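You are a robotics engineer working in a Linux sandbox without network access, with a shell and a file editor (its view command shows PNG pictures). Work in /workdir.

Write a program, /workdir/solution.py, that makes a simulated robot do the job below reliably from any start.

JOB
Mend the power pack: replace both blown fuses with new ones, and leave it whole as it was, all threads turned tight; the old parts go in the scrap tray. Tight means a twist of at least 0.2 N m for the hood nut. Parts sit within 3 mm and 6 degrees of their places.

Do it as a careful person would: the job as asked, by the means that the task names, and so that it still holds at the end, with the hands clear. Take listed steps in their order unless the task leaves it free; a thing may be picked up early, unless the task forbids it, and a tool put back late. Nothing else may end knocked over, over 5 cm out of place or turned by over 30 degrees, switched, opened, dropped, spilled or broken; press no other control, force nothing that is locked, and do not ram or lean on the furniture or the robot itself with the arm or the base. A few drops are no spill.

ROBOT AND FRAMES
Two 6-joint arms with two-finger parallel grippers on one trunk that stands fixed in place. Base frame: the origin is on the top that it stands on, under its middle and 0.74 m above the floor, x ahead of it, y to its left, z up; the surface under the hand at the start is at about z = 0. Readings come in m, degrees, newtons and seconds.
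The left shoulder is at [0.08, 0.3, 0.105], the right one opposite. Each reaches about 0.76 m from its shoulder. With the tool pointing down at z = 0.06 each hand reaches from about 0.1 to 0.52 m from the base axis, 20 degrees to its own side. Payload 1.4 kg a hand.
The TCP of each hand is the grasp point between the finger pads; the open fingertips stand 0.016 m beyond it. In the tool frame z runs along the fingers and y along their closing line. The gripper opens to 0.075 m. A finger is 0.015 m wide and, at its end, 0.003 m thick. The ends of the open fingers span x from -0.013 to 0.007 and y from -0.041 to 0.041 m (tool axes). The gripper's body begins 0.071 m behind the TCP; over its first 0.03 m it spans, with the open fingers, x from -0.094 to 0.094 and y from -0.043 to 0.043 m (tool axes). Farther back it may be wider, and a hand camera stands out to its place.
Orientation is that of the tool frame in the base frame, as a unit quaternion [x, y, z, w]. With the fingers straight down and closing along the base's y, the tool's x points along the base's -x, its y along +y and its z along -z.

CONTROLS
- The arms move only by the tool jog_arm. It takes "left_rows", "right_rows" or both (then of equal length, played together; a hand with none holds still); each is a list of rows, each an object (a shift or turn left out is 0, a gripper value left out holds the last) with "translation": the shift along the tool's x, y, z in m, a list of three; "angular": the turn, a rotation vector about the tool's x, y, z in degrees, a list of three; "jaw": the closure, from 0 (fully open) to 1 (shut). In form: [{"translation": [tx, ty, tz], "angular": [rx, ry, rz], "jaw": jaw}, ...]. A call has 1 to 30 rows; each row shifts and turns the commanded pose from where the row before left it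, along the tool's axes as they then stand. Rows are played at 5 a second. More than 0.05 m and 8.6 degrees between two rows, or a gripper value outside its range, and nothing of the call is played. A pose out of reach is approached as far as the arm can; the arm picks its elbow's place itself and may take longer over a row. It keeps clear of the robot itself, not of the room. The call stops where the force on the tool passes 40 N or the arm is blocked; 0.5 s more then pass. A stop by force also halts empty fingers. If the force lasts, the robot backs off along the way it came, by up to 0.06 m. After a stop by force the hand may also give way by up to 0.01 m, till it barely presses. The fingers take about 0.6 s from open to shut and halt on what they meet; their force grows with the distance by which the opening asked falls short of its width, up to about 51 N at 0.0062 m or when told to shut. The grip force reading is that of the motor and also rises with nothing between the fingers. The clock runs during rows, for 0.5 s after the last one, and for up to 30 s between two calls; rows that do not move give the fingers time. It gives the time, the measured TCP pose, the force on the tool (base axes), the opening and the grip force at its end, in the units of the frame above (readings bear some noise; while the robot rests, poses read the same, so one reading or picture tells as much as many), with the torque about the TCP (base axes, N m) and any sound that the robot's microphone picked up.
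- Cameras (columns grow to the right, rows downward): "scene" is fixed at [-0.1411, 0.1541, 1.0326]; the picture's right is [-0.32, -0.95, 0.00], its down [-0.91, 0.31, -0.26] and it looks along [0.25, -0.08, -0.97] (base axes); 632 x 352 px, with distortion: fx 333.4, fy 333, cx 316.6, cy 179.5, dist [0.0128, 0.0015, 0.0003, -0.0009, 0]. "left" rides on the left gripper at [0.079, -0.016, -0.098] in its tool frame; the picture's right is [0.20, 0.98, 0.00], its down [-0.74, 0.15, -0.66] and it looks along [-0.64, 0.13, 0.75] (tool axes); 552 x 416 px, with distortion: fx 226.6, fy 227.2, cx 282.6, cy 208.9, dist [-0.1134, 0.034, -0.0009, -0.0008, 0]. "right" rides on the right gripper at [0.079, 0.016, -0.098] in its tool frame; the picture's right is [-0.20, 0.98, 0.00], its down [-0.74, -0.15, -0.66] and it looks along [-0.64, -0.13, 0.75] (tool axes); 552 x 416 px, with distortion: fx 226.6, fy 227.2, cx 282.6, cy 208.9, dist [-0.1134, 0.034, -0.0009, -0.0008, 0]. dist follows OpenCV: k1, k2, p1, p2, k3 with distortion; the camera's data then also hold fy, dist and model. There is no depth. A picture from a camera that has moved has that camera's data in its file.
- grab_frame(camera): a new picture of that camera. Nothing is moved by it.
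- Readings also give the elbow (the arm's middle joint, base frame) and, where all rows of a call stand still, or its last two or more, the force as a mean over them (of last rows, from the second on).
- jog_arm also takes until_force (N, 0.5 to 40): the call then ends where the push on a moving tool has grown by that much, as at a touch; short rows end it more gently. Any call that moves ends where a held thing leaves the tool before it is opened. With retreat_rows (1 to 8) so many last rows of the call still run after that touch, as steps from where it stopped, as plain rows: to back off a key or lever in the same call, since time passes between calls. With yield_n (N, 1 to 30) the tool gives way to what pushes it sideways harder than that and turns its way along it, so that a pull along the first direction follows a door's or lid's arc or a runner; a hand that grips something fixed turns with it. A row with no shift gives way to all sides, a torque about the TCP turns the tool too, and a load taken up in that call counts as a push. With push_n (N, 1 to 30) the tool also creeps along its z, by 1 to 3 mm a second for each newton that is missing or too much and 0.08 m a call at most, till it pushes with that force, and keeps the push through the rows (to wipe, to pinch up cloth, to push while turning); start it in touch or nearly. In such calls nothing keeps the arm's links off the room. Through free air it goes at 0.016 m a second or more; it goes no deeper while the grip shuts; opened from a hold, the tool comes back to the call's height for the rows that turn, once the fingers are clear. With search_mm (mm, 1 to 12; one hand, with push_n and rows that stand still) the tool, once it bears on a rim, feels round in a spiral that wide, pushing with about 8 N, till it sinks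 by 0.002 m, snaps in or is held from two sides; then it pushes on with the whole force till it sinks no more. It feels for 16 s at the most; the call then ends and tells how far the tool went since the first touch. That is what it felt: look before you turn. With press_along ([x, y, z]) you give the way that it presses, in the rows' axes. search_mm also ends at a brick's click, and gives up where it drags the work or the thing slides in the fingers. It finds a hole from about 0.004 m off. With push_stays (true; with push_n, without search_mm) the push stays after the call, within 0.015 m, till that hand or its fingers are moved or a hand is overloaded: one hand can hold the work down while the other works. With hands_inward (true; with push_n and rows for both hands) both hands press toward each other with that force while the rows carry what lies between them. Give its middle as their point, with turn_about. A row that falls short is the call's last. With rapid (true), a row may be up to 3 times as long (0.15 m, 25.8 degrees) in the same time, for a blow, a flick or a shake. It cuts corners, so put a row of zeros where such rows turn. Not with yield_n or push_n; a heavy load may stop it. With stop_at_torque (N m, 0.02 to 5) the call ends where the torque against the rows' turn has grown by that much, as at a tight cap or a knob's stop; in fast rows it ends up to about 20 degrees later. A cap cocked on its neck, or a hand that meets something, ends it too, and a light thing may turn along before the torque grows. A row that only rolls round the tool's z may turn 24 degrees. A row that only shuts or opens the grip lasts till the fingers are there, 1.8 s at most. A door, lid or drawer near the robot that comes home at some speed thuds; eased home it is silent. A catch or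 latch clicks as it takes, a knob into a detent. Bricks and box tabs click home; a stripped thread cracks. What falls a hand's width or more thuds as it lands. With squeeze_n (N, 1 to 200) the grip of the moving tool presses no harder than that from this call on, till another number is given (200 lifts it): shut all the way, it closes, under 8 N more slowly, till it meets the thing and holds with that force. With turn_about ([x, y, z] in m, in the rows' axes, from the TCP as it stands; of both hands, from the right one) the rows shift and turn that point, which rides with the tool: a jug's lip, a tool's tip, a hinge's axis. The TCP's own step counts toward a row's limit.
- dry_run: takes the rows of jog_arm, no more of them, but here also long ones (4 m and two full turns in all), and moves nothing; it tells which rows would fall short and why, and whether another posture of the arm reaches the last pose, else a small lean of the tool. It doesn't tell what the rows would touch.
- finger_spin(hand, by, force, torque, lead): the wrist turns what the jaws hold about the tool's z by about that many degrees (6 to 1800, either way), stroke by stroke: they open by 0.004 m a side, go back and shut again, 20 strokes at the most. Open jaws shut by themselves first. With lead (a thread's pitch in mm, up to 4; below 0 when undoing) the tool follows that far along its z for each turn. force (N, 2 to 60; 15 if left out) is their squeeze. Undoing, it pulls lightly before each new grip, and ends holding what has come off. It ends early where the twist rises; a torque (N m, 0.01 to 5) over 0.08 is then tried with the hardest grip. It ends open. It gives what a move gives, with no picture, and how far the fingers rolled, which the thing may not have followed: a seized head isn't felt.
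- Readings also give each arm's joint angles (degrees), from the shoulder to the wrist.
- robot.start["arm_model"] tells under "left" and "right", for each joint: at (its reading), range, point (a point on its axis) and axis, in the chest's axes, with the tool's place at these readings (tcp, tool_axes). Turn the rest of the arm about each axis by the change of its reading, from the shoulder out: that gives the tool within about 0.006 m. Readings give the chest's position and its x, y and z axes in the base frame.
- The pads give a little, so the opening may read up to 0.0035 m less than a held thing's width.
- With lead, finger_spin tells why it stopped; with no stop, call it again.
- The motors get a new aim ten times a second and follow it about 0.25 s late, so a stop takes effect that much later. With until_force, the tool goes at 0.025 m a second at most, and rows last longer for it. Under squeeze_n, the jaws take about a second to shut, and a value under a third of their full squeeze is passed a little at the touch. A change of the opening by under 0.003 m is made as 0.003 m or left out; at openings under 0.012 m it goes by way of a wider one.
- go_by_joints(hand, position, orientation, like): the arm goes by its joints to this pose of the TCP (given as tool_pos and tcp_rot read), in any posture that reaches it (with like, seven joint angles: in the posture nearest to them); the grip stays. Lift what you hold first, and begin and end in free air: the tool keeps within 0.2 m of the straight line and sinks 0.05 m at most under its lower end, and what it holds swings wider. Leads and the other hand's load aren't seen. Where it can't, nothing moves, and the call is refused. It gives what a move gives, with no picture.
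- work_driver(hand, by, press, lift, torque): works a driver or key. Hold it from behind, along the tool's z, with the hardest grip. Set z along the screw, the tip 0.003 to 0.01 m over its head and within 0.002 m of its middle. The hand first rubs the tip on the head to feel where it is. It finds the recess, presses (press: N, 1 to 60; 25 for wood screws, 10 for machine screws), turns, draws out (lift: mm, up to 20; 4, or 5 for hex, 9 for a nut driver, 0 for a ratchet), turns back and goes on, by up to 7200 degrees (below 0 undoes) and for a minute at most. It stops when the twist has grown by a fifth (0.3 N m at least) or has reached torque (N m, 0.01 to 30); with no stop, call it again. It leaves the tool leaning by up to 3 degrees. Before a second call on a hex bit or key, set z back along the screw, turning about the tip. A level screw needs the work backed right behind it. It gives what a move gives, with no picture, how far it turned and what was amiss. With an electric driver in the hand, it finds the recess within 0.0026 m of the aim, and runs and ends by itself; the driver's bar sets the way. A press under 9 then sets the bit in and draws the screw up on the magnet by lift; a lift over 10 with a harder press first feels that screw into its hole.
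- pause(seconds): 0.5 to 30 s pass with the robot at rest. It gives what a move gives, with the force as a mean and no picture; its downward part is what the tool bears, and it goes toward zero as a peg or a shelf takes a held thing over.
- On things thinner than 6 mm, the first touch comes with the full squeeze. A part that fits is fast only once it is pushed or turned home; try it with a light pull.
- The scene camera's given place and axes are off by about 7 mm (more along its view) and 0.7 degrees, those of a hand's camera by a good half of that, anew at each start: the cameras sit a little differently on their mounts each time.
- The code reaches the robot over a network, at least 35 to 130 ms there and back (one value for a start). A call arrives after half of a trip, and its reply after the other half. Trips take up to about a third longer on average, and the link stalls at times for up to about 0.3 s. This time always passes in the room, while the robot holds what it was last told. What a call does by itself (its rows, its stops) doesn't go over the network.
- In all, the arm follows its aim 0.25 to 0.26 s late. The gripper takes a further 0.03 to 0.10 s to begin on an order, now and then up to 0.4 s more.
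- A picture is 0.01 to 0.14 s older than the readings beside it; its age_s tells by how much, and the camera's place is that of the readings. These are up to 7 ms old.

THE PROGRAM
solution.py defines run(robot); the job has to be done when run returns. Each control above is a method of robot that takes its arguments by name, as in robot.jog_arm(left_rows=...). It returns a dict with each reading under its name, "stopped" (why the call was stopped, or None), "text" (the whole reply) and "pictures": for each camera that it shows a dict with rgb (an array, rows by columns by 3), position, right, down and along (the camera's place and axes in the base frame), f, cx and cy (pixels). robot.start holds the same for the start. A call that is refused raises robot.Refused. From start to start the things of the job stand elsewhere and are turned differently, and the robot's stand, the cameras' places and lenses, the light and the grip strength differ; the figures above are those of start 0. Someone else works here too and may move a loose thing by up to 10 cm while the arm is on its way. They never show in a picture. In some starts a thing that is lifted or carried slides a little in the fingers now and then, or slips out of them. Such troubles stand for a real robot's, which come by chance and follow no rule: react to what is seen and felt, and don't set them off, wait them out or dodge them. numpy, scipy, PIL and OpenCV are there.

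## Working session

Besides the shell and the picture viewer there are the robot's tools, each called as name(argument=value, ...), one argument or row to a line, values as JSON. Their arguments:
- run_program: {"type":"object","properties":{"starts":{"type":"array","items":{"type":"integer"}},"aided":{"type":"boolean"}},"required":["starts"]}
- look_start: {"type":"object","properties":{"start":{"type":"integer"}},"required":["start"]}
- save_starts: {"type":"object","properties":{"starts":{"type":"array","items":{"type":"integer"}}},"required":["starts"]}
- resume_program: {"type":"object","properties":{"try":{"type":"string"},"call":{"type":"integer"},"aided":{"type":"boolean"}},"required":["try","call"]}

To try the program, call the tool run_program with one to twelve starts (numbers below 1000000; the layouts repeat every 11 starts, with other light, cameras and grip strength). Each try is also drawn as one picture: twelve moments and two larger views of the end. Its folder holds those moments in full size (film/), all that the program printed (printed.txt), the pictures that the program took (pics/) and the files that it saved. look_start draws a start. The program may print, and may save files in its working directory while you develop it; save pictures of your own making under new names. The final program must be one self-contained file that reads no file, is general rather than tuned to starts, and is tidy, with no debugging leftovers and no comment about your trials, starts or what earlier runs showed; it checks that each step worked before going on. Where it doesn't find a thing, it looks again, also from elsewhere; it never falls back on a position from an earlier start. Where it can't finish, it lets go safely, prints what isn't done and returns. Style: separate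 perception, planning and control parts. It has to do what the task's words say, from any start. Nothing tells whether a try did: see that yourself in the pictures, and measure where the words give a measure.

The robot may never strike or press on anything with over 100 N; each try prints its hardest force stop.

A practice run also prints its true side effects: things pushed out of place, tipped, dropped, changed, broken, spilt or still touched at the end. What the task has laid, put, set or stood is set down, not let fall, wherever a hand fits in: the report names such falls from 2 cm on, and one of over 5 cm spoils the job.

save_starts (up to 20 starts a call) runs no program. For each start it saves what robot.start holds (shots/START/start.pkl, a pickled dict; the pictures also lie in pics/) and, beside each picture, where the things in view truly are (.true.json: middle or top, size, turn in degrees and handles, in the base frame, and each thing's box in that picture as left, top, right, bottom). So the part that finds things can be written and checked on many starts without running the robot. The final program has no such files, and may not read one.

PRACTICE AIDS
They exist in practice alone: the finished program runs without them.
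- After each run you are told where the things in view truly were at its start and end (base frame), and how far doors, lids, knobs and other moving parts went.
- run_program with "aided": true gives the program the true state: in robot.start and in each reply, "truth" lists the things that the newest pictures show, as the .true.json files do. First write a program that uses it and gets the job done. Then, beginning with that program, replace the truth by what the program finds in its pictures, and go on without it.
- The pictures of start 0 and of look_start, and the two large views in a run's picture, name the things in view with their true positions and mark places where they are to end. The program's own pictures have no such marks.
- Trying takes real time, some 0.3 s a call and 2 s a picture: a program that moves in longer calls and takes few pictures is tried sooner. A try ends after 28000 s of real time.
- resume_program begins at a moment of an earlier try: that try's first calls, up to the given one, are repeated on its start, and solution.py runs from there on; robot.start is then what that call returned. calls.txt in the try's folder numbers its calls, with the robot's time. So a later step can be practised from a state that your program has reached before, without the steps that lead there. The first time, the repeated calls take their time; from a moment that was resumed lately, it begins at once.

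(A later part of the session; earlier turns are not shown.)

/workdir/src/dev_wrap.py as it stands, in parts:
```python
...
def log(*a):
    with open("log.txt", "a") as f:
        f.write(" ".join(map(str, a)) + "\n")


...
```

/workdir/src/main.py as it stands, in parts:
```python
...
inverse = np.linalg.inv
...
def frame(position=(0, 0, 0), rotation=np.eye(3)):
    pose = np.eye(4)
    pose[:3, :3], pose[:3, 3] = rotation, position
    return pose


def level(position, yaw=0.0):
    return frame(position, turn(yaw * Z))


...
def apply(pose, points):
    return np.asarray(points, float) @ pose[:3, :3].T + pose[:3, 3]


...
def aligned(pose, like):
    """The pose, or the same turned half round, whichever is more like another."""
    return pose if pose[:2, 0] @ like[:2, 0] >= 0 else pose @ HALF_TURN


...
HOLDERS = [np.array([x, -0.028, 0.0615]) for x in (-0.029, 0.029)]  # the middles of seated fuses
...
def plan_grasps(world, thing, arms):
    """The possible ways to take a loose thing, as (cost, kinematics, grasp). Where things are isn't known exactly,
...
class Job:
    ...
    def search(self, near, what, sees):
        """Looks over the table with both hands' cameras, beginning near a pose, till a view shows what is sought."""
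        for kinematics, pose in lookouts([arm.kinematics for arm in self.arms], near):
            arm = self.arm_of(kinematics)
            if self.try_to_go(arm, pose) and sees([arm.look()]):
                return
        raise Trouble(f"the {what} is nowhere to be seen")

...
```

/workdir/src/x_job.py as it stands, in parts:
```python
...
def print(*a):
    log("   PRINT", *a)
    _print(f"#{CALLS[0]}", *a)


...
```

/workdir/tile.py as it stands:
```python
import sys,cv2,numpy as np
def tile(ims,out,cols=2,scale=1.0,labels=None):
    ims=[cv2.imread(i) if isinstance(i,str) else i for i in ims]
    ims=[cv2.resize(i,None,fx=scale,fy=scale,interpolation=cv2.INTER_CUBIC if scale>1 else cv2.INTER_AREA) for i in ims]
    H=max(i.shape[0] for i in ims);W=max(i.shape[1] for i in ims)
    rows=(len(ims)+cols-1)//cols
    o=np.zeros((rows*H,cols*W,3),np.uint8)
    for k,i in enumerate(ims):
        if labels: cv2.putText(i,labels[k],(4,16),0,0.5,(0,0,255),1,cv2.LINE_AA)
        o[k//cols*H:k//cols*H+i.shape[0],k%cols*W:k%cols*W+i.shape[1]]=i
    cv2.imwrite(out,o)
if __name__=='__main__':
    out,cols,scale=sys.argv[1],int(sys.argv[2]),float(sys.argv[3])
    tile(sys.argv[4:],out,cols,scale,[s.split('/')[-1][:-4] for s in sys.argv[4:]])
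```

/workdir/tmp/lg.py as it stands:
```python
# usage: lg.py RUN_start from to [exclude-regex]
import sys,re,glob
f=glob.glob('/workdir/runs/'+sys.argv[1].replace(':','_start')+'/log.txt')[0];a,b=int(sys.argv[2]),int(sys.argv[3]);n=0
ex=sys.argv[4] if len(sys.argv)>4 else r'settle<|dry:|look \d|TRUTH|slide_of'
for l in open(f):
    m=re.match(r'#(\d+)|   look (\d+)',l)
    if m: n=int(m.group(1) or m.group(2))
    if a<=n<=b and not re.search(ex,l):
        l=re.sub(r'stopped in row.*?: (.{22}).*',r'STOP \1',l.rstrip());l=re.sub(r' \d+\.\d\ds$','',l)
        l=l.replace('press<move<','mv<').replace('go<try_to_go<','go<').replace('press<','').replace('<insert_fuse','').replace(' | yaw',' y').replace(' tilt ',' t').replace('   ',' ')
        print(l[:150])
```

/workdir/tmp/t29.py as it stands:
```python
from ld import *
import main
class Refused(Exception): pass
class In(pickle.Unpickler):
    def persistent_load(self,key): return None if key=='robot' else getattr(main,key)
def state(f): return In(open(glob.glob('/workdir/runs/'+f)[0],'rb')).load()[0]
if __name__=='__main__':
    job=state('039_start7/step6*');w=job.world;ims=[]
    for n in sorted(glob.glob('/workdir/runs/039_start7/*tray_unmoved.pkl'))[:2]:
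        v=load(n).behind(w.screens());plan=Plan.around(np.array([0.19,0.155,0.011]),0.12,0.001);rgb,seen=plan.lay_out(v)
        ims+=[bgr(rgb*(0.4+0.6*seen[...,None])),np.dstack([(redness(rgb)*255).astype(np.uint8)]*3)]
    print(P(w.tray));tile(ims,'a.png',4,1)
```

View /workdir/tmp/a.png

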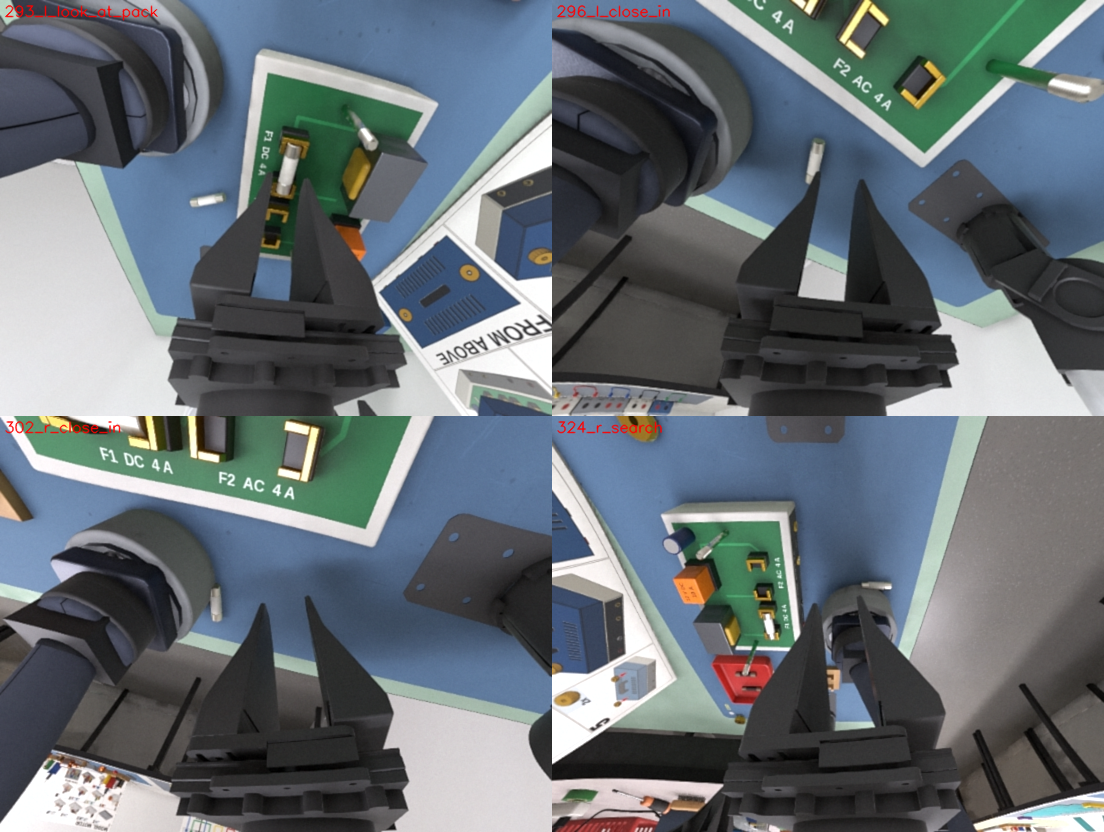

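```bash
cd /workdir/tmp; sed -n '374,708p' ../runs/046_start37/log.txt | grep -a -v "detour\|^#\|look" | cut -c1-170 | uniq -c | head -50; cat > t77.py <<'E'
from t29 import *
job=state('046_start37/step9*');w=job.world;f=job.new[1]
f.pose=level((-0.0272,-0.0434,0.005),178.8);f.place='table'
for pos in [(-0.0272,-0.0434),(-0.023,-0.05)]:
    f.pose=level((*pos,0.005),178.8)
    pl=plan_grasps(w,f,[a.kinematics for a in job.arms]);pl.sort(key=lambda p:p[0]);print(pos,len(pl))
    for c,k,g in pl[:6]: print(round(c),k.sign,g)
print([a.kinematics.offsets for a in job.arms])
E
python3 t77.py
```

```text
      1    PRINT Trying to fit the second new fuse: no hand gets at the new fuse.
      1    dry: right hand would fall short: row 10, 11, 12, 13, 14 (row 10: the arm would meet the robot's body; short by 0.0
      1    dry: right hand would fall short: row 11, 12, 13, 14, 15 (row 11: the arm would meet the robot's body; short by 0.0
      1    dry: right hand would fall short: row 20, 21, 22, 23, 24 (row 20: the arm would meet the robot's body; short by 0.0
      1    dry: right hand would fall short: row 7, 8, 9, 10, 11, 12, 14 (row 7: the arm would meet the robot's body; short by
      1    dry: right hand would fall short: row 17, 18 (row 17: the arm would meet the robot's body; short by 0.033 m and 17.
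      1    dry: right hand would fall short: row 9, 10, 11, 12, 13, 14, 15, 16 (row 9: the arm would meet the robot's body; sh
      1    dry: right hand would fall short: row 14, 15, 16, 17, 18, 19, 20, 21 (row 14: the arm would meet the robot's body; 
      1    dry: right hand would fall short: row 9, 10, 11, 12, 13, 14, 15 (row 9: the arm would meet the robot's body; short 
      1    dry: right hand would fall short: row 7, 8, 9, 10, 11, 12, 13, 14, 15 (row 7: the arm would meet the robot's body; 
      1    dry: right hand would fall short: row 15, 16, 17, 18, 19, 20, 21, 22 (row 15: the arm would meet the robot's body; 
      1    dry: right hand would fall short: row 5, 6, 7, 8, 9, 10, 11, 12, 13 (row 5: the arm would meet the robot's body; sh
      1    dry: right hand would fall short: row 18, 19, 20, 21, 22, 23 (row 18: the arm would meet the robot's body; short by
      1    dry: right hand would fall short: row 22, 23, 24, 25, 26 (row 22: the arm would meet the robot's body; short by 0.0
      1    dry: right hand would fall short: row 21, 22, 23, 24, 25, 26, 28, 29 (row 21: the arm would meet the robot's body; 
      1    dry: right hand would fall short: row 6, 7, 8, 9, 10, 11, 12, 13, 14, 15, 16, 17, 18, 19 (row 6: the arm would meet
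      1    sees new fuse False None (-27.2 -43.4 5.0 | yaw 178.8 tilt 0.0)
      1    dry: left hand would fall short: row 20, 21 (row 20: the arm would meet the robot's body; short by 0.015 m and 3.0 
      2    sees new fuse False None (-27.2 -43.4 5.0 | yaw 178.8 tilt 0.0)
      1    dry: left hand would fall short: row 8, 9 (row 8: the arm would meet the robot's body; short by 0.01 m and 6.0 degr
      1    dry: right hand would fall short: row 19, 20 (row 19: the arm would meet the robot's body; short by 0.022 m and 2.0
      3    sees new fuse False None (-27.2 -43.4 5.0 | yaw 178.8 tilt 0.0)
      1    dry: right hand would fall short: row 10, 11, 12, 13, 14, 15, 16, 17, 18, 19, 20, 21 (row 10: the arm would meet th
      1    dry: right hand would fall short: row 10, 11, 12, 13, 14, 15, 16, 17, 18, 19, 20, 21, 22 (row 10: the arm would mee
      1    dry: right hand would fall short: row 20, 21, 22, 23, 24 (row 20: the arm would meet the robot's body; short by 0.0
      1    dry: right hand would fall short: row 13, 14, 15, 16, 17, 18, 20, 21, 22 (row 13: the arm would meet the robot's bo
      1    dry: right hand would fall short: row 18, 19, 20, 21 (row 18: the arm would meet the robot's body; short by 0.014 m
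      1    dry: right hand would fall short: row 13, 14, 15, 17, 18, 19, 20, 21 (row 13: the arm would meet the robot's body; 
      1    dry: right hand would fall short: row 23, 24, 25, 26, 27 (row 23: the arm would meet the robot's body; short by 0.0
      1    dry: right hand would fall short: row 16, 17, 18, 19, 20, 21, 22 (row 16: the arm would meet the robot's body; shor
      1    dry: right hand would fall short: row 17, 18, 19, 20, 21, 22 (row 17: the arm would meet the robot's body; short by
      1    dry: right hand would fall short: row 13, 14, 15, 16, 17, 18, 19, 20, 21 (row 13: the arm would meet the robot's bo
      1    dry: right hand would fall short: row 11, 12, 13, 14, 15 (row 11: the arm would meet the robot's body; short by 0.0
      1    dry: right hand would fall short: row 18, 19, 20, 21, 22, 23, 24, 25 (row 18: the arm would meet the robot's body; 
      1    dry: right hand would fall short: row 20, 21, 22, 23, 24, 25, 26, 27, 28 (row 20: the arm would meet the robot's bo
      1    dry: right hand would fall short: row 14, 15, 16, 17, 18, 19, 20, 21, 22 (row 14: the arm would meet the robot's bo
      1    dry: right hand would fall short: row 15, 16, 17 (row 15: the arm would meet the robot's body; short by 0.026 m and
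      7    sees new fuse False None (-27.2 -43.4 5.0 | yaw 178.8 tilt 0.0)
      1    dry: left hand would fall short: row 17, 18, 19, 20, 21, 22 (row 17: the arm would meet the robot's body; short by 
      1    dry: left hand would fall short: row 15, 16, 17, 18, 19, 20, 21, 22 (row 15: the arm would meet the robot's body; s
      2    dry: left hand would fall short: row 12, 13, 14, 15, 16, 17, 18, 19, 20, 21 (row 12: the arm would meet the robot's
      1    dry: left hand would fall short: row 18, 19, 20, 21, 22, 23, 24 (row 18: the arm would meet the robot's body; short
      1    dry: left hand would fall short: row 15, 16 (row 15: the arm would meet the robot's body; short by 0.031 m and 5.0 
      1    dry: left hand would fall short: row 13, 14, 15, 16, 17, 18, 20, 21, 22, 23 (row 13: the arm would meet the robot's
      1    dry: left hand would fall short: row 9, 10, 11, 12, 13, 14, 15 (row 9: the arm would meet the robot's body; short b
      1    dry: left hand would fall short: row 11, 12, 13, 14, 15, 16, 17, 18, 19, 20, 21 (row 11: the arm would meet the rob
      1    dry: left hand would fall short: row 20, 21, 22, 23, 24, 25, 26, 27, 28 (row 20: the arm would meet the robot's bod
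      1    dry: left hand would fall short: row 16, 17, 18, 19, 20, 21, 22, 23, 24 (row 16: the arm would meet the robot's bod
      1    dry: left hand would fall short: row 12, 13, 14, 15, 16, 17, 18, 19, 20, 21 (row 12: the arm would meet the robot's
      1    dry: left hand would fall short: row 8, 9, 10, 11, 12, 13, 14, 15, 16, 17, 18 (row 8: the arm would meet the robot'
(-0.0272, -0.0434) 0
(-0.023, -0.05) 0
[array([ 1.0758,  0.6665,  0.0702, -0.8417,  1.5089,  1.6075]), array([-0.1374,  0.95  ,  0.5383,  0.9747,  2.8623, -2.4636])]
```

```bash
cd /workdir/tmp; python3 lg.py 046:33 262 440 'settle<|dry:|look \d|slide_of|detour|withdraw|stop_pressing' | cut -c1-170 | head -120
```

```text
#269 l go<approach 32 (122.7 -185.7 66.2 y-56 t13.9) lag 0.3 -0.1 -1.6 / -0.0 Fz -0.5 Tz -0.04 w20.7 g0
 approach -> ('left', Grasp(width=0.01, gap=0.006, yaw=0, lean=10, roll=0, offset=0.007))
 sees new fuse True table (123.4 -190.9 5.0 y -55.9 t0.0)
#271 l move 4 (122.4 -190.3 41.3 y-56 t10.4) lag 1.1 -0.5 -1.4 / -0.1 Fz -0.4 Tz -0.01 w20.7 g0
 sees new fuse True table (124.1 -191.0 5.0 y -55.6 t0.0)
#274 l move 2 (124.1 -192.1 25.0 y-56 t9.5) lag 1.5 -1.1 0.2 / -0.1 Fz 0.9 Tz -0.02 w20.7 g0
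 sees new fuse True table (123.2 -191.1 5.0 y -56.0 t0.0)
#281 l touch 5 (126.4 -194.8 29.0 y-56 t10.4) lag -0.6 -0.4 -20.7 / -0.2 Fz 0.5 Tz 0.03 w20.7 g0 STOP the force on the tool 
#282 l touch 6 (126.5 -194.4 28.2 y-56 t10.3) lag -0.7 -0.8 -19.9 / -0.2 Fz 0.8 Tz 0.0 w20.7 g0 STOP the force on the tool 
#283 l touch 5 (125.8 -194.1 26.9 y-56 t10.2) lag -0.0 -1.0 -18.6 / -0.0 Fz 0.1 Tz -0.03 w20.7 g0 STOP the force on the tool 
 touch -> 11.6
#284 l move 2 (120.2 -187.5 30.6 y-56 t9.5) lag -1.3 -0.1 2.3 / -0.0 Fz 0.7 Tz -0.05 w20.7 g0
#290 l touch 4 (118.9 -187.5 30.1 y-56 t9.9) lag 0.0 -0.4 -10.1 / -0.0 Fz 0.0 Tz -0.02 w20.7 g0 STOP the force on the tool 
#291 l touch 3 (118.5 -187.4 28.3 y-56 t9.8) lag 0.4 -0.4 -8.3 / -0.0 Fz -0.1 Tz -0.02 w20.7 g0 STOP the force on the tool 
 touch -> 1.4
#292 l grip<take_hold<pick_up 1 (118.6 -187.5 29.6 y-56 t9.8) lag -0.1 0.1 -1.3 / -0.1 Fz -1.2 Tz 0.0 w0.0 g40
 PRINT Trying to fit the first new fuse: the fingers didn't shut on the new fuse.
#294 l release<get_clear<attempt 1 (118.5 -188.5 29.7 y-56 t9.9) lag 0.1 1.0 -0.2 / -0.2 Fz 0.7 Tz 0.05 w12.0 g0
#295 l move 8 (118.0 -188.7 94.2 y-55 t14.1) lag 0.5 0.2 -1.5 / -0.1 Fz -1.9 Tz -0.01 w12.0 g0
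#315 l go<approach 32 (106.4 -172.8 80.9 y-56 t10.4) lag 3.0 -1.0 -3.4 / 0.1 Fz 0.6 Tz 0.0 w23.9 g0
 approach -> ('left', Grasp(width=0.01, gap=0.007, yaw=0, lean=10, roll=0, offset=0))
 sees new fuse True table (116.6 -195.9 5.0 y -55.4 t0.0)
#317 l move 5 (102.8 -167.9 119.0 y-56 t14.1) lag -0.2 1.2 1.2 / -0.0 Fz -0.5 Tz -0.06 w23.9 g0
#346 l go<approach 31 (126.6 -192.5 68.1 y-53 t14.7) lag 0.1 0.2 -4.4 / -0.3 Fz 0.1 Tz -0.04 w20.9 g0
 approach -> ('left', Grasp(width=0.01, gap=0.006, yaw=0, lean=10, roll=-10, offset=0.014))
 sees new fuse True table (115.9 -195.6 5.0 y -56.0 t0.0)
#348 l move 4 (126.1 -197.5 40.7 y-54 t14.2) lag -1.3 -0.5 -1.3 / -0.4 Fz -1.4 Tz 0.0 w20.9 g0
 sees new fuse True table (113.7 -195.6 5.0 y -56.5 t0.0)
#351 l move 2 (123.8 -202.3 28.2 y-54 t14.4) lag -1.8 0.5 -3.4 / -0.2 Fz 1.1 Tz 0.04 w20.9 g0
 sees new fuse True table (113.8 -196.2 5.0 y -56.0 t0.0)
#355 l touch 5 (121.8 -201.6 24.2 y-55 t13.9) lag -0.1 -3.4 -16.0 / 0.3 Fz -0.2 Tz -0.01 w20.9 g0 STOP the force on the tool 
#356 l touch 5 (121.6 -203.8 24.1 y-55 t14.2) lag 0.0 -1.3 -16.0 / 0.3 Fz -1.0 Tz 0.01 w20.9 g0 STOP the force on the tool 
#357 l touch 5 (121.8 -202.8 23.7 y-55 t14.1) lag -0.2 -2.2 -15.6 / 0.3 Fz 0.0 Tz 0.02 w20.9 g0 STOP the force on the tool 
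 touch -> 8.6
#358 l move 1 (119.6 -198.8 25.9 y-54 t13.7) lag -0.6 -1.5 3.9 / -0.1 Fz -0.3 Tz 0.0 w20.9 g0
#360 l touch 5 (119.6 -200.3 29.8 y-54 t14.4) lag -0.5 -0.4 -15.4 / -0.0 Fz -0.6 Tz 0.0 w20.9 g0 STOP the force on the tool 
#361 l touch 4 (119.5 -201.2 29.6 y-54 t14.5) lag -0.4 0.5 -15.3 / -0.1 Fz -0.2 Tz -0.02 w20.9 g0 STOP the force on the tool 
#362 l touch 4 (119.6 -201.0 29.6 y-54 t14.5) lag -0.5 0.3 -15.3 / -0.0 Fz -0.1 Tz 0.0 w20.9 g0 STOP the force on the tool 
 touch -> 8.3
#363 l move 2 (115.9 -195.9 33.5 y-55 t13.6) lag 0.6 -0.4 2.1 / 0.2 Fz 0.6 Tz -0.01 w20.9 g0
#369 l touch 5 (116.9 -198.3 38.3 y-54 t14.6) lag -0.4 1.6 -18.0 / 0.1 Fz 0.4 Tz 0.01 w20.9 g0 STOP the force on the tool 
#370 l touch 5 (116.8 -197.3 37.6 y-54 t14.1) lag -0.3 0.6 -17.3 / 0.1 Fz -0.4 Tz -0.02 w20.9 g0 STOP the force on the tool 
#371 l touch 5 (116.7 -196.8 36.4 y-54 t13.9) lag -0.2 0.1 -16.1 / -0.0 Fz -1.2 Tz 0.0 w20.9 g0 STOP the force on the tool 
 touch -> 9.1
#372 l move 2 (115.3 -192.7 40.9 y-54 t14.0) lag -1.6 1.1 1.5 / -0.1 Fz 0.9 Tz 0.0 w20.9 g0
#378 l touch 5 (114.3 -192.9 46.5 y-54 t14.7) lag -0.6 0.8 -19.5 / -0.1 Fz -0.6 Tz 0.0 w20.9 g0 STOP the force on the tool 
#379 l touch 5 (113.4 -193.1 44.7 y-54 t14.4) lag 0.3 1.0 -17.7 / 0.1 Fz -0.8 Tz -0.01 w20.9 g0 STOP the force on the tool 
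#380 l touch 5 (114.2 -193.2 43.5 y-54 t14.3) lag -0.5 1.1 -16.5 / -0.0 Fz 0.2 Tz -0.01 w20.9 g0 STOP the force on the tool 
 touch -> 9.5
#381 l pick_up 2 (114.1 -191.8 37.7 y-54 t13.9) lag 0.1 -1.3 1.6 / -0.0 Fz 0.0 Tz 0.01 w20.9 g0
#382 l grip<take_hold<pick_up 1 (114.4 -192.3 39.8 y-54 t13.9) lag -0.2 -0.9 -0.5 / -0.0 Fz -1.1 Tz -0.02 w0.0 g40
 PRINT Trying to fit the first new fuse: the fingers didn't shut on the new fuse.
#384 l release<get_clear<attempt 1 (114.2 -191.7 41.4 y-54 t13.7) lag 0.2 -0.6 -1.6 / 0.0 Fz 0.1 Tz -0.02 w12.0 g0
#385 l move 9 (114.6 -191.3 103.1 y-54 t17.2) lag -0.4 -0.4 1.3 / -0.1 Fz 0.7 Tz 0.05 w12.0 g0
#395 l go<approach 31 (113.5 -167.7 84.1 y-72 t14.2) lag -0.8 -1.8 -1.6 / -0.1 Fz 1.8 Tz -0.02 w26.0 g0
 approach -> ('left', Grasp(width=0.01, gap=0.008, yaw=-18, lean=10, roll=-10, offset=0))
 sees new fuse True table (116.1 -196.0 5.0 y -56.6 t0.0)
#397 l move 5 (116.0 -158.2 119.6 y-72 t16.9) lag 2.0 -0.8 3.3 / -0.3 Fz -2.8 Tz 0.03 w26.0 g0
#407 l go<approach 31 (125.6 -193.5 70.1 y-55 t14.6) lag 0.7 0.8 -6.4 / 0.2 Fz -1.8 Tz -0.06 w22.1 g0
 approach -> ('left', Grasp(width=0.01, gap=0.006, yaw=0, lean=10, roll=-10, offset=0.014))
 sees new fuse True table (114.2 -194.9 5.0 y -55.7 t0.0)
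#409 l move 4 (124.6 -197.2 37.9 y-54 t14.2) lag -1.5 0.0 1.5 / 0.1 Fz 1.3 Tz -0.02 w22.1 g0
 sees new fuse True table (115.2 -196.0 5.0 y -56.2 t0.0)
#416 l move 2 (124.7 -202.0 29.2 y-54 t14.3) lag -1.2 -0.1 -4.4 / -0.5 Fz 0.5 Tz 0.04 w22.1 g0
 sees new fuse True table (114.7 -196.1 5.0 y -56.2 t0.0)
#423 l touch 5 (122.2 -200.9 20.9 y-55 t13.7) lag 0.4 -3.9 -12.7 / -0.0 Fz 0.1 Tz -0.04 w22.1 g0 STOP the force on the tool 
#424 l touch 4 (123.4 -201.2 22.0 y-55 t13.8) lag -0.8 -3.6 -13.8 / 0.2 Fz -0.8 Tz -0.01 w22.1 g0 STOP the force on the tool 
#425 l touch 4 (122.9 -201.7 21.8 y-55 t14.0) lag -0.3 -3.1 -13.6 / 0.2 Fz -1.2 Tz 0.01 w22.1 g0 STOP the force on the tool 
 touch -> 6.6
#426 l move 1 (122.3 -200.1 24.8 y-54 t14.1) lag -1.6 -1.4 3.0 / -0.2 Fz 1.4 Tz -0.06 w22.1 g0
#432 l touch 4 (120.5 -201.0 27.2 y-54 t14.0) lag 0.3 -0.9 -14.7 / 0.0 Fz -0.2 Tz -0.03 w22.1 g0 STOP the force on the tool 
#433 l touch 4 (121.5 -201.1 26.9 y-54 t14.0) lag -0.7 -0.8 -14.4 / -0.1 Fz 1.1 Tz -0.01 w22.1 g0 STOP the force on the tool 
#434 l touch 4 (120.1 -202.0 23.3 y-54 t14.1) lag 0.6 0.2 -10.9 / 0.1 Fz -0.6 Tz -0.01 w22.1 g0 STOP the force on the tool 
 touch -> 3.9
#435 l pick_up 2 (120.1 -202.1 23.3 y-54 t14.1) lag 0.0 0.0 -4.3 / 0.0 Fz -0.5 Tz 0.0 w22.1 g0
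#436 l grip<take_hold<pick_up 1 (120.2 -202.6 24.6 y-54 t14.3) lag 0.0 0.5 -5.6 / -0.0 Fz 0.8 Tz 0.0 w8.0 g51
 best_fit new fuse moved [-1.5  0.  -0. ] 0.81
#438 l move 5 (121.4 -192.2 59.5 y-54 t13.8) lag 0.5 -0.7 3.9 / -0.1 Fz -1.7 Tz -0.01 w8.0 g51
#440 l go<set_down 28 (321.3 236.7 69.5 y-60 t10.5) lag 0.2 0.7 -1.6 / 0.2 Fz -0.3 Tz 0.0 w8.0 g51
```

```bash
cd /workdir/tmp; grep -a "PRINT" ../runs/046_start3[458]/log.txt ../runs/046_start4[0-3]/log.txt ../runs/046_start36/log.txt | cut -c9-160 | grep -av "fuse has slid\|go into its"; for s in 34 38; do n=$(grep -a -B3 "shut on the blown" ../runs/046_start$s/log.txt | grep -a -o '^#[0-9]*' | tail -1 | tr -d '#'); python3 lg.py 046:$s $((n-12)) $((n+18)) 'dry:|slide_of|detour|withdraw|stop_pressing' | cut -c1-170; echo; done
```

```text
046_start34/log.txt:   PRINT Trying to put the second blown fuse in the tray: the fingers didn't shut on the blown fuse.
046_start34/log.txt:   PRINT FAILED 9 fit the second new fuse
046_start35/log.txt:   PRINT Trying to put the hood back: the hood can't be made out in the fingers.
046_start35/log.txt:   PRINT Trying to screw the first nut tight: the nut has slid in the fingers.
046_start35/log.txt:   PRINT Trying to screw the first nut tight: the nut has slid in the fingers.
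046_start35/log.txt:   PRINT done 634
046_start38/log.txt:   PRINT Trying to put the second blown fuse in the tray: the fingers didn't shut on the blown fuse.
046_start38/log.txt:   PRINT done 648
046_start40/log.txt:   PRINT done 757
046_start41/log.txt:   PRINT Trying to find the pack: the pack is not in sight.
046_start41/log.txt:   PRINT Trying to fit the second new fuse: there is no good grasp of the new fuse.
046_start41/log.txt:   PRINT step 9     return _play(self, aims, opening, **options)
046_start42/log.txt:   PRINT done 683
046_start43/log.txt:   PRINT done 594
046_start36/log.txt:   PRINT done 623
#227 l move 5 (189.8 186.1 67.0 y0 t0.6) lag -0.6 -0.7 2.4 / -0.1 Fz -0.4 Tz 0.0 w20.7 g0
 look 228_l_set_down
 sees blown fuse True tray (191.6 186.3 9.0 y -179.9 t0.0)
 time None
 TRUTH hood[-66, -139, 36]-121.0/0 orangerelay[169, -90, 67]-90.0/0 newfuse[13, 94, 15]46.0/0 newfuse[114, 76, 5]-61.0/0 hoodnut[276, 314, 7]7.0/0 hoo
===== 7 put the second blown fuse in the tray call 228
#230 l go<hover 16 (115.3 -86.2 103.9 y-90 t0.4) lag -1.0 0.1 -1.8 / -0.2 Fz -2.3 Tz -0.01 w20.7 g0
 look 231_l_look_at_pack
 find_board -> (142.9 -58.7 0.1 y -89.7 t0.3)
#232 l move 3 (115.4 -86.0 84.9 y-89 t0.1) lag -0.7 0.2 0.2 / -0.3 Fz -0.7 Tz -0.02 w20.7 g0
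#233 l settle<reach<pull_fuse 1 (115.5 -86.1 85.1 y-89 t0.2) lag -1.4 0.4 0.1 / -0.4 Fz -0.4 Tz 0.0 w20.7 g0
#234 l settle<reach<pull_fuse 1 (115.6 -85.9 85.1 y-90 t0.2) lag -2.1 0.5 0.1 / -0.1 Fz 0.5 Tz 0.02 w20.7 g0
#235 l settle<reach<pull_fuse 1 (114.7 -85.7 85.4 y-90 t0.5) lag -1.3 0.3 -0.2 / 0.1 Fz -2.3 Tz -0.06 w20.7 g0
 look 236_l_look_at_pack
 find_board -> (142.3 -58.0 0.9 y -89.7 t0.5)
#237 l move 3 (115.0 -85.3 73.0 y-90 t0.4) lag -1.2 0.1 -0.3 / 0.0 Fz 0.9 Tz 0.01 w20.7 g0
#238 l settle<pull<pull_fuse 1 (114.5 -84.5 71.4 y-90 t0.6) lag -1.6 -0.6 1.0 / 0.1 Fz 0.5 Tz -0.02 w20.7 g0
#239 l grip<pull<pull_fuse 1 (114.0 -84.5 71.4 y-90 t0.7) lag -1.0 -0.7 1.0 / 0.1 Fz 0.7 Tz -0.01 w17.7 g59
 PRINT Trying to put the second blown fuse in the tray: the fingers didn't shut on the blown fuse.
#241 l release<get_clear<attempt 1 (114.6 -84.1 72.3 y-90 t0.8) lag -0.6 -0.4 -0.8 / -0.0 Fz -0.7 Tz 0.01 w28.5 g0
#242 l move 8 (116.2 -84.2 135.0 y-90 t7.7) lag -1.6 0.2 0.2 / -0.2 Fz 1.8 Tz 0.05 w28.5 g0
#245 l go<hover 2 (115.3 -84.4 104.3 y-90 t0.5) lag -0.9 -0.7 -2.2 / -0.1 Fz 0.1 Tz 0.01 w20.5 g0
 look 246_l_look_at_pack
 find_board -> (144.1 -58.3 0.4 y -89.4 t0.3)
#247 l move 3 (116.2 -85.8 86.6 y-90 t0.5) lag -0.2 0.2 -1.2 / 0.2 Fz 1.9 Tz -0.01 w20.5 g0
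#248 l settle<reach<pull_fuse 1 (116.1 -85.4 83.8 y-89 t0.4) lag -0.2 0.1 0.6 / 0.2 Fz 1.2 Tz 0.06 w20.5 g0
#249 l settle<reach<pull_fuse 1 (116.9 -85.0 85.3 y-89 t0.3) lag -1.1 -0.3 0.4 / 0.1 Fz -1.2 Tz 0.02 w20.5 g0
#250 l settle<reach<pull_fuse 1 (116.1 -85.6 85.9 y-89 t0.3) lag -1.0 -0.1 -0.1 / 0.0 Fz 0.0 Tz 0.0 w20.5 g0
 look 251_l_look_at_pack
 find_board -> (143.1 -58.1 0.5 y -89.5 t0.3)
#252 l move 3 (115.8 -86.0 73.5 y-89 t0.2) lag -0.9 0.7 -1.0 / -0.3 Fz 1.7 Tz -0.02 w20.5 g0
#253 l grip<pull<pull_fuse 1 (115.2 -86.2 72.9 y-90 t0.1) lag -0.3 0.9 -0.4 / 0.1 Fz 0.9 Tz 0.01 w8.7 g59
#254 l pull 6 (114.9 -85.9 97.1 y-90 t0.2) lag -0.1 0.6 3.4 / 0.1 Fz 0.1 Tz 0.01 w8.7 g59  pop
#256 l go<set_down 17 (193.9 137.0 73.4 y1 t0.4) lag -0.9 0.3 -3.4 / 0.0 Fz -0.1 Tz 0.02 w8.7 g59
 look 257_l_tray_unmoved
 fit_shape tray moved [-2.6 -4.1  0. ] 0.34
 sees_tray -> True

#233 l settle<reach<pull_fuse 1 (121.7 -85.3 86.7 y-88 t0.6) lag -1.9 -0.2 0.3 / -0.1 Fz -1.6 Tz 0.01 w20.8 g0
#234 l settle<reach<pull_fuse 1 (120.4 -85.6 86.9 y-88 t0.7) lag -1.5 -0.0 0.0 / -0.0 Fz 0.5 Tz 0.0 w20.8 g0
 look 235_l_look_at_pack
 find_board -> (145.3 -57.8 1.3 y -88.1 t0.3)
#236 l move 3 (119.6 -84.6 79.3 y-88 t0.8) lag -1.7 -1.0 -6.1 / -0.0 Fz 3.1 Tz -0.04 w20.7 g0
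#237 l settle<pull<pull_fuse 1 (119.3 -84.7 79.1 y-88 t0.8) lag -2.6 -1.8 -6.2 / -0.0 Fz 6.4 Tz 0.01 w20.7 g0
#238 l settle<pull<pull_fuse 1 (118.8 -84.5 78.4 y-88 t0.8) lag -2.2 -2.5 -5.5 / 0.1 Fz 8.8 Tz -0.05 w20.7 g0
#239 l settle<pull<pull_fuse 1 (118.7 -84.6 78.4 y-88 t0.8) lag -2.2 -2.3 -5.7 / 0.2 Fz 9.4 Tz -0.03 w20.7 g0
#240 l settle<pull<pull_fuse 1 (118.6 -84.6 78.2 y-88 t0.7) lag -2.1 -2.3 -5.4 / 0.4 Fz 9.2 Tz 0.0 w20.6 g0
#241 l settle<pull<pull_fuse 1 (118.5 -84.6 78.1 y-88 t0.6) lag -2.0 -2.3 -5.3 / -0.1 Fz 10.7 Tz -0.07 w20.6 g0
#242 l grip<pull<pull_fuse 1 (117.0 -84.9 78.2 y-88 t0.5) lag 0.0 -1.3 -1.6 / -0.1 Fz 10.9 Tz -0.05 w7.5 g50
#243 l pull 5 (117.8 -84.6 79.6 y-88 t1.0) lag -0.1 -0.4 22.0 / -0.2 Fz -0.1 Tz -0.03 w7.3 g50
#244 l pull 2 (117.9 -86.8 89.7 y-88 t0.8) lag -0.1 1.8 21.7 / -0.2 Fz -0.4 Tz 0.03 w0.0 g38 STOP the held thing left th
#245 l pull 7 (118.6 -85.6 118.1 y-88 t3.8) lag -0.9 0.3 3.2 / -0.3 Fz 1.1 Tz -0.03 w0.0 g39
 PRINT Trying to put the second blown fuse in the tray: the fingers didn't shut on the blown fuse.
#247 l release<get_clear<attempt 1 (119.2 -85.5 117.5 y-88 t3.8) lag -0.6 -0.1 0.6 / 0.1 Fz 0.6 Tz -0.04 w12.0 g0
#248 l move 6 (120.7 -85.3 159.6 y-88 t7.7) lag -1.6 -0.2 0.5 / -0.2 Fz 2.8 Tz 0.01 w12.0 g0
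#251 l go<hover 2 (118.0 -86.4 102.6 y-88 t0.3) lag 0.3 0.7 -0.6 / 0.1 Fz 1.6 Tz -0.01 w19.9 g0
 look 252_l_look_at_pack
 find_board -> (145.6 -58.4 1.8 y -88.1 t0.4)
#253 l move 2 (118.4 -86.4 86.3 y-88 t0.1) lag -0.2 0.6 0.6 / -0.1 Fz -0.4 Tz 0.01 w19.9 g0
 look 254_l_look_at_pack
 find_board -> (145.9 -57.8 1.2 y -88.0 t0.3)
#255 l move 3 (118.7 -85.8 71.2 y-88 t0.2) lag -0.0 0.3 2.2 / 0.0 Fz 0.1 Tz 0.01 w19.9 g0
#256 l settle<pull<pull_fuse 1 (119.0 -85.1 72.4 y-88 t0.1) lag -0.5 -0.2 2.0 / -0.0 Fz -2.0 Tz 0.02 w19.9 g0
#257 l grip<pull<pull_fuse 1 (118.8 -85.4 72.6 y-88 t0.4) lag -0.3 0.1 1.3 / 0.0 Fz -0.3 Tz 0.02 w8.5 g50
#258 l pull 6 (119.0 -84.8 98.6 y-88 t0.4) lag -0.4 -0.5 2.8 / 0.2 Fz -0.2 Tz -0.03 w8.5 g50  pop
#260 l go<set_down 15 (191.5 142.0 72.3 y3 t0.5) lag -1.3 -0.3 -2.7 / 0.0 Fz 1.0 Tz -0.03 w8.5 g50
 look 261_l_tray_unmoved
 fit_shape tray moved [-1.8 -1.5  0. ] 0.39
 sees_tray -> True
#262 l move 3 (190.7 140.9 32.6 y3 t0.4) lag -0.4 0.8 -1.0 / 0.1 Fz 1.4 Tz -0.02 w8.5 g50
#263 l touch 5 (189.5 141.8 19.1 y3 t0.3) lag 0.8 -0.3 -6.5 / 0.2 Fz 0.6 Tz 0.02 w8.5 g50 STOP the force on the tool 
 touch -> -0.5
```

```bash
cd /workdir/tmp; cat > t78.py <<'E'
from ld import *
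import re
rows=[]
for f in sorted(glob.glob('/workdir/runs/04[1-6]*/log.txt')):
    for l in open(f):
        m=re.search(r'find_board -> \((\S+) (\S+) (\S+) \| yaw (\S+)',l)
        if m: x,y,z,yaw=map(float,m.groups());B=level(np.array([x,y,z])/1e3,yaw)
        m=re.search(r'(\w) grip<pull<\S+ 1 \((\S+) (\S+) (\S+) y(\S+).* w(\S+)',l)
        if m:
            s=m.group(1);x,y,z,yaw,w=map(float,m.groups()[1:]);p=np.array([x,y,z])/1e3
            seat=min((B@frame(h) for h in HOLDERS),key=lambda s:np.linalg.norm(s[:3,3]-p))
            seat=aligned(seat,level((0,0,0),yaw+180));d=apply(inverse(seat),p)*1e3-[2,0,10.6]
            rows.append((round(d[0],1),round(d[1],1),round(d[2],1),w,s,f[14:25]))
rows.sort();print(len(rows))
for r in rows:
    if r[3]>9.2 or r[3]<8 or abs(r[0])>0.7: print(*r)
E
python3 t78.py
```

```text
42
-0.9 0.1 0.3 8.7 l 046_start34
0.6 0.4 -1.6 17.7 l 046_start34
0.8 0.3 -0.6 8.6 l 045_start30
0.8 0.5 0.7 8.7 l 045_start25
0.8 0.9 -1.1 8.8 l 046_start37
0.8 0.9 0.0 8.7 l 046_start43
0.9 0.5 -1.0 8.7 l 046_start36
0.9 1.2 4.8 7.5 l 046_start38
1.0 -1.1 -1.1 8.7 l 046_start36
1.0 -0.2 -1.1 8.9 l 046_start38
1.0 0.3 -0.8 8.8 l 045_start28
1.1 0.8 0.6 8.7 l 046_start42
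1.2 0.3 0.5 8.7 l 045_start25
```

```bash
cd /workdir/tmp; grep -a -n "=====" ../runs/046_start35/log.txt | tail -3;  python3 lg.py 046:35 340 520 'dry:|settle<|detour|withdraw|stop_pressing|look \d|swing|regrip|TRUTH' | cut -c1-150 | head -130
```

```text
440:===== 10 put the hood back call 347
541:===== 11 screw the first nut tight call 416
716:===== 12 screw the second nut tight call 557
#340 l find_end_stop 1 (104.2 -25.1 79.3 y-90 t9.5) lag 0.0 1.2 -0.8 / -0.2 Fz -0.2 Tz 0.04 w8.6 g57
 clip along 1.5 lateral 0.0 rise 6.3
#341 l find_end_stop 3 (104.5 -24.7 79.2 y-90 t10.5) lag -0.3 6.9 -2.0 / -0.3 Fz 0.9 Tz 0.02 w8.6 g57
 clip along 1.8 lateral -0.4 rise 6.2
#342 l push_in 4 (103.5 -25.9 77.4 y-90 t1.8) lag 0.7 5.4 -3.8 / 0.1 Fz 0.8 Tz -0.02 w8.6 g57
 clip along 2.2 lateral 0.8 rise 4.4
#343 l push_in 6 (103.9 -26.8 71.7 y-90 t2.1) lag 0.4 2.0 -21.1 / 0.1 Fz 11.6 Tz 0.0 w8.6 g57  snap
 clip along 1.3 lateral 0.4 rise -1.3
#344 l push_in 3 (103.8 -26.9 72.6 y-90 t0.5) lag 0.3 -1.6 -1.7 / 0.1 Fz -0.7 Tz -0.04 w8.6 g57
 clip along 1.5 lateral 0.5 rise -0.4
 push_in -> None
#345 l release<fit_fuse 1 (104.2 -27.4 72.9 y-90 t0.5) lag -0.1 -1.1 -2.0 / 0.1 Fz -0.9 Tz -0.02 w19.5 g0
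#346 l move 3 (105.1 -27.5 95.6 y-90 t0.5) lag -0.7 0.3 2.4 / -0.1 Fz 0.1 Tz 0.01 w19.5 g0
 find_board -> (133.0 -57.9 0.7 y -89.9 t0.1)
 time None
===== 10 put the hood back call 347
#351 r go<hover 14 (131.0 -61.8 156.2 y90 t11.6) lag 2.0 -0.0 0.9 / -0.2 Fz -1.1 Tz -0.01 w74.8 g0
 find_board -> (132.4 -57.8 -0.8 y -89.8 t0.1)
#354 r go<approach 24 (240.6 -343.9 115.1 y-89 t11.8) lag -2.2 -3.3 -0.1 / -0.6 Fz 0.9 Tz 0.03 w38.9 g0
 approach -> ('right', Grasp(width=0.015, gap=0.012, yaw=0, lean=12, roll=0.0, offset=0.0))
 find_hood -> (265.6 -448.4 -45.5 y -90.8 t0.8)
 sees hood True table (265.6 -448.4 -46.0 y -90.8 t0.0)
#356 r move 5 (241.0 -336.5 153.3 y-90 t13.0) lag -0.7 0.8 1.0 / 0.0 Fz -2.0 Tz 0.07 w38.9 g0
#358 r go<approach 4 (262.5 -433.8 115.7 y-91 t11.8) lag 3.2 -0.3 -0.7 / 0.1 Fz 0.1 Tz -0.05 w38.9 g0
 approach -> ('right', Grasp(width=0.015, gap=0.012, yaw=0, lean=12, roll=0.0, offset=0.0))
 find_hood -> (264.4 -457.7 -47.1 y -90.9 t0.8)
 sees hood True table (264.4 -457.7 -46.0 y -90.9 t0.0)
#360 r move 5 (262.4 -425.8 153.2 y-91 t11.7) lag 0.4 0.1 1.7 / -0.2 Fz -0.9 Tz -0.01 w38.9 g0
#362 r go<approach 2 (266.1 -443.0 116.1 y-91 t12.0) lag -1.5 -0.3 -1.0 / -0.2 Fz 1.3 Tz -0.04 w38.9 g0
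 approach -> ('right', Grasp(width=0.015, gap=0.012, yaw=0, lean=12, roll=0.0, offset=0.0))
 find_hood -> (264.0 -457.4 -47.5 y -90.8 t0.8)
 sees hood True table (264.0 -457.4 -46.0 y -90.8 t0.0)
#364 r move 4 (263.8 -449.4 91.9 y-91 t12.1) lag 0.4 1.1 -1.2 / 0.1 Fz -0.4 Tz 0.0 w38.9 g0
 find_hood -> (265.0 -456.2 -47.0 y -90.6 t0.8)
 sees hood True table (265.0 -456.2 -46.0 y -90.6 t0.0)
#367 r move 2 (264.6 -450.0 76.9 y-91 t12.1) lag 0.5 -0.2 -1.0 / 0.3 Fz 0.8 Tz -0.03 w38.9 g0
 find_hood -> (263.9 -456.6 -47.1 y -90.9 t0.8)
 sees hood True table (263.9 -456.6 -46.0 y -90.9 t0.0)
#369 r move 1 (264.3 -453.2 66.9 y-91 t12.1) lag -0.4 0.5 -0.7 / -0.0 Fz 2.7 Tz -0.04 w38.9 g0
#370 r grip<take_hold<pick_up 1 (264.4 -452.9 65.4 y-91 t12.2) lag -0.5 0.2 0.8 / -0.0 Fz 0.8 Tz 0.04 w13.7 g57
 find_hood -> (263.6 -456.5 -47.1 y -90.9 t0.8)
 slide_of_held -> 1.3
#372 r move 4 (263.4 -441.8 100.6 y-91 t11.5) lag 1.1 -2.7 3.9 / -0.0 Fz -2.9 Tz 0.05 w13.7 g57
#374 r go<hover 28 (169.9 -75.0 180.2 y87 t13.4) lag -36.8 15.1 -5.0 / 5.2 Fz -0.2 Tz -0.62 w13.4 g57
 find_hood -> None
 slide_of_held -> inf
 PRINT Trying to put the hood back: the hood can't be made out in the fingers.
#379 r go<set_down 26 (220.3 -329.3 98.4 y-83 t12.1) lag 18.5 -18.1 17.0 / -5.3 Fz 1.3 Tz 0.03 w13.4 g57
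#380 r move 3 (233.5 -357.4 78.6 y-90 t11.6) lag 6.2 -0.1 -0.1 / -0.2 Fz 5.1 Tz -0.04 w13.4 g57
#381 r touch 5 (232.8 -357.1 79.1 y-90 t11.9) lag 7.0 -0.5 -19.5 / -0.3 Fz -0.1 Tz 0.05 w13.4 g57 STOP the force on the tool 
#382 r touch 6 (233.3 -357.4 79.0 y-90 t11.9) lag 6.5 -0.2 -19.4 / -0.2 Fz 0.6 Tz 0.01 w13.4 g57 STOP the force on the tool 
#383 r touch 6 (233.1 -357.3 79.0 y-90 t11.7) lag 6.7 -0.3 -19.4 / -0.2 Fz -1.0 Tz 0.03 w13.4 g57 STOP the force on the tool 
 touch -> 12.4
#384 r set_down 1 (232.8 -357.6 79.2 y-90 t11.7) lag 0.3 0.3 1.8 / 0.0 Fz -1.9 Tz 0.0 w13.4 g57
#385 r release<set_down<park 1 (233.3 -357.8 80.3 y-90 t11.6) lag -0.2 0.5 0.7 / 0.2 Fz 0.1 Tz 0.02 w25.4 g0
#386 r move 5 (233.0 -346.8 129.0 y-90 t11.5) lag 0.3 -1.0 0.2 / -0.0 Fz -1.6 Tz 0.04 w25.4 g0
 find_hood -> (232.9 -363.3 -47.0 y -89.5 t0.8)
 sees hood True table (232.9 -363.3 -46.0 y -89.5 t0.0)
#389 r go<hover 24 (135.1 -64.0 158.1 y90 t12.0) lag -2.7 2.3 -0.9 / 0.5 Fz -3.1 Tz -0.07 w75.0 g0
 find_board -> (133.7 -58.1 -0.6 y -90.0 t0.1)
#392 r go<approach 24 (234.0 -347.2 116.3 y-89 t11.8) lag -1.3 -1.7 -1.2 / -0.4 Fz 1.4 Tz 0.03 w38.9 g0
 approach -> ('right', Grasp(width=0.015, gap=0.012, yaw=0, lean=12, roll=0.0, offset=0.0))
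 find_hood -> (232.1 -364.2 -46.6 y -89.9 t0.9)
 sees hood True table (232.1 -364.2 -46.0 y -89.9 t0.0)
#394 r move 4 (232.4 -353.0 92.9 y-90 t11.8) lag -0.3 -2.1 -2.3 / 0.1 Fz -0.5 Tz 0.0 w38.9 g0
 find_hood -> (232.2 -363.5 -46.6 y -89.8 t0.7)
 sees hood True table (232.2 -363.5 -46.0 y -89.8 t0.0)
#397 r move 2 (233.8 -356.1 76.7 y-90 t12.1) lag -1.7 -1.4 -0.7 / 0.1 Fz 1.4 Tz -0.02 w38.9 g0
 find_hood -> (232.0 -363.2 -46.7 y -89.7 t0.8)
 sees hood True table (232.0 -363.2 -46.0 y -89.7 t0.0)
#401 r move 1 (232.2 -358.4 67.2 y-90 t12.1) lag -0.2 -0.9 -1.0 / 0.1 Fz 2.1 Tz 0.02 w38.9 g0
#402 r grip<take_hold<pick_up 1 (232.0 -358.8 66.7 y-90 t11.9) lag -0.0 -0.5 -0.5 / -0.1 Fz 1.6 Tz 0.01 w13.7 g57
 find_hood -> (231.4 -362.9 -46.5 y -89.7 t0.7)
 slide_of_held -> 0.7
#404 r move 5 (229.5 -350.0 103.2 y-90 t11.5) lag 2.4 -0.6 2.6 / 0.2 Fz -3.1 Tz 0.04 w13.7 g57
#406 r go<hover 28 (135.0 -61.9 173.0 y90 t10.7) lag -0.9 0.8 2.5 / 0.4 Fz -1.9 Tz -0.03 w13.7 g57
 find_hood -> (135.0 -60.2 59.8 y 89.5 t0.7)
 slide_of_held -> 0.1
#408 r move 1 (134.8 -61.2 172.9 y90 t10.8) lag -0.7 0.1 2.6 / 0.1 Fz -3.5 Tz -0.05 w13.7 g57
 find_hood -> (133.2 -58.4 61.2 y 89.9 t0.3)
 slide_of_held -> 0.1
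#411 r move 6 (134.2 -60.6 130.1 y90 t11.7) lag -0.1 -0.5 -0.5 / 0.1 Fz -0.6 Tz -0.05 w13.7 g57
#412 r fit_hood 6 (134.5 -61.1 114.1 y90 t12.0) lag -0.3 0.1 -5.5 / 0.1 Fz 2.9 Tz -0.05 w13.7 g57
#414 r release<fit_hood<attempt 1 (134.4 -61.3 114.3 y90 t12.0) lag 0.1 0.2 -0.2 / -0.0 Fz -0.7 Tz 0.0 w38.6 g0
#415 r move 5 (134.7 -68.5 152.3 y90 t12.3) lag -0.2 -1.2 1.1 / -0.1 Fz 0.1 Tz 0.02 w38.6 g0
 find_hood -> (134.1 -57.1 0.0 y -90.0 t0.1)
 time None
===== 11 screw the first nut tight call 416
#420 l go<approach 4 (274.4 321.5 66.9 y0 t0.1) lag -2.9 -1.5 -1.4 / -0.3 Fz 1.4 Tz 0.03 w41.6 g0
 approach -> ('left', Grasp(width=0.026, gap=0.008, yaw=180, lean=0, roll=0.0, offset=0.0))
 sees nut True table (274.0 319.3 7.0 y 179.7 t0.0)
#422 l move 4 (272.4 320.1 41.8 y-0 t0.2) lag -0.5 -0.8 -1.2 / -0.1 Fz 0.7 Tz 0.02 w41.6 g0
 sees nut True table (273.7 318.7 7.0 y 179.7 t0.0)
#426 l move 2 (272.8 318.9 26.4 y-0 t0.2) lag -1.1 -0.1 -0.9 / -0.0 Fz 0.2 Tz 0.0 w41.6 g0
 sees nut True table (273.8 318.6 7.0 y 179.7 t0.0)
#430 l touch 5 (272.1 318.6 13.6 y-0 t0.2) lag -0.3 0.0 -5.1 / -0.0 Fz 4.9 Tz -0.01 w41.6 g0
 touch -> -2.0
#432 l grip<take_hold<pick_up 1 (271.9 318.6 14.0 y-0 t0.2) lag 0.2 0.0 -0.4 / -0.2 Fz -0.8 Tz 0.03 w24.6 g27
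 best_fit nut moved [-0.7  0.  -0. ] 0.55
 slide_of_held -> 0.7
#434 l move 5 (269.6 317.6 51.8 y-0 t0.1) lag 2.2 0.9 2.3 / 0.1 Fz -0.9 Tz -0.08 w24.6 g27
#436 l go<hover 14 (132.0 16.7 147.2 y-45 t0.2) lag -0.7 0.8 -5.2 / -0.0 Fz -1.0 Tz -0.01 w24.6 g27
 find_hood -> (132.6 -59.1 -1.9 y -90.4 t0.7)
 best_fit nut moved [ 2.9  0.  -0. ] 0.38
 slide_of_held -> 2.9
 PRINT Trying to screw the first nut tight: the nut has slid in the fingers.
#439 l move 2 (133.0 16.7 160.1 y-45 t0.3) lag -0.4 0.0 -0.1 / -0.0 Fz -2.3 Tz 0.0 w24.6 g27
#442 l go<set_down 14 (276.8 317.7 61.2 y0 t0.3) lag 2.0 2.3 4.8 / -0.1 Fz -0.5 Tz 0.01 w24.6 g27
#443 l move 3 (280.7 319.8 28.8 y-0 t0.6) lag -1.7 0.2 -0.9 / 0.1 Fz 1.2 Tz 0.06 w24.6 g26
#444 l touch 5 (280.2 320.3 15.8 y-0 t0.6) lag -1.1 -0.3 -6.8 / 0.1 Fz 5.1 Tz -0.01 w24.6 g27
 touch -> -0.2
#446 l set_down 1 (278.9 319.6 16.9 y-0 t0.1) lag 0.5 0.2 1.5 / -0.1 Fz -0.8 Tz -0.01 w24.6 g27
#447 l release<set_down<park 1 (279.9 319.9 17.9 y0 t0.2) lag -0.5 -0.1 0.4 / -0.2 Fz 0.0 Tz 0.04 w36.5 g0
#448 l move 5 (279.6 321.0 66.4 y-0 t0.2) lag 0.1 -1.1 1.6 / 0.1 Fz 0.2 Tz 0.01 w36.5 g0
 sees nut True table (280.9 320.7 7.0 y 179.9 t0.0)
#451 l go<approach 1 (279.7 321.0 66.7 y0 t0.3) lag -0.7 -0.3 -1.2 / -0.1 Fz -0.1 Tz 0.02 w41.6 g0
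 approach -> ('left', Grasp(width=0.026, gap=0.008, yaw=180, lean=0, roll=0.0, offset=0.0))
 sees nut True table (281.3 320.7 7.0 y 179.9 t0.0)
#453 l move 4 (280.3 321.2 42.4 y-0 t0.4) lag -1.0 -0.5 -1.9 / 0.0 Fz 1.3 Tz 0.02 w41.6 g0
 sees nut True table (281.3 318.9 7.0 y 179.9 t0.0)
#456 l move 2 (280.5 318.9 27.6 y-0 t0.1) lag -1.1 0.0 -2.0 / 0.1 Fz 0.5 Tz -0.05 w41.6 g0
 sees nut True table (281.2 319.5 7.0 y 179.9 t0.0)
#460 l touch 4 (278.9 319.4 14.0 y-0 t0.2) lag 0.3 0.0 -5.4 / 0.2 Fz -0.1 Tz -0.01 w41.6 g0 STOP the force on the tool 
 touch -> -1.6
#461 l grip<take_hold<pick_up 1 (278.9 319.7 13.9 y-0 t0.1) lag 0.0 -0.3 0.1 / -0.2 Fz 0.1 Tz 0.0 w24.6 g26
 best_fit nut moved [-0.1  0. 0. ] 0.43
 slide_of_held -> 0.1
#463 l move 4 (278.2 320.0 51.3 y-0 t0.4) lag 0.7 -0.3 2.7 / 0.0 Fz -2.2 Tz 0.03 w24.6 g27
#465 l go<hover 14 (133.8 13.5 142.3 y-45 t0.3) lag -3.1 1.9 -0.8 / -0.1 Fz -0.2 Tz -0.02 w24.6 g27
 find_hood -> (132.7 -58.1 -1.2 y -90.2 t0.3)
```

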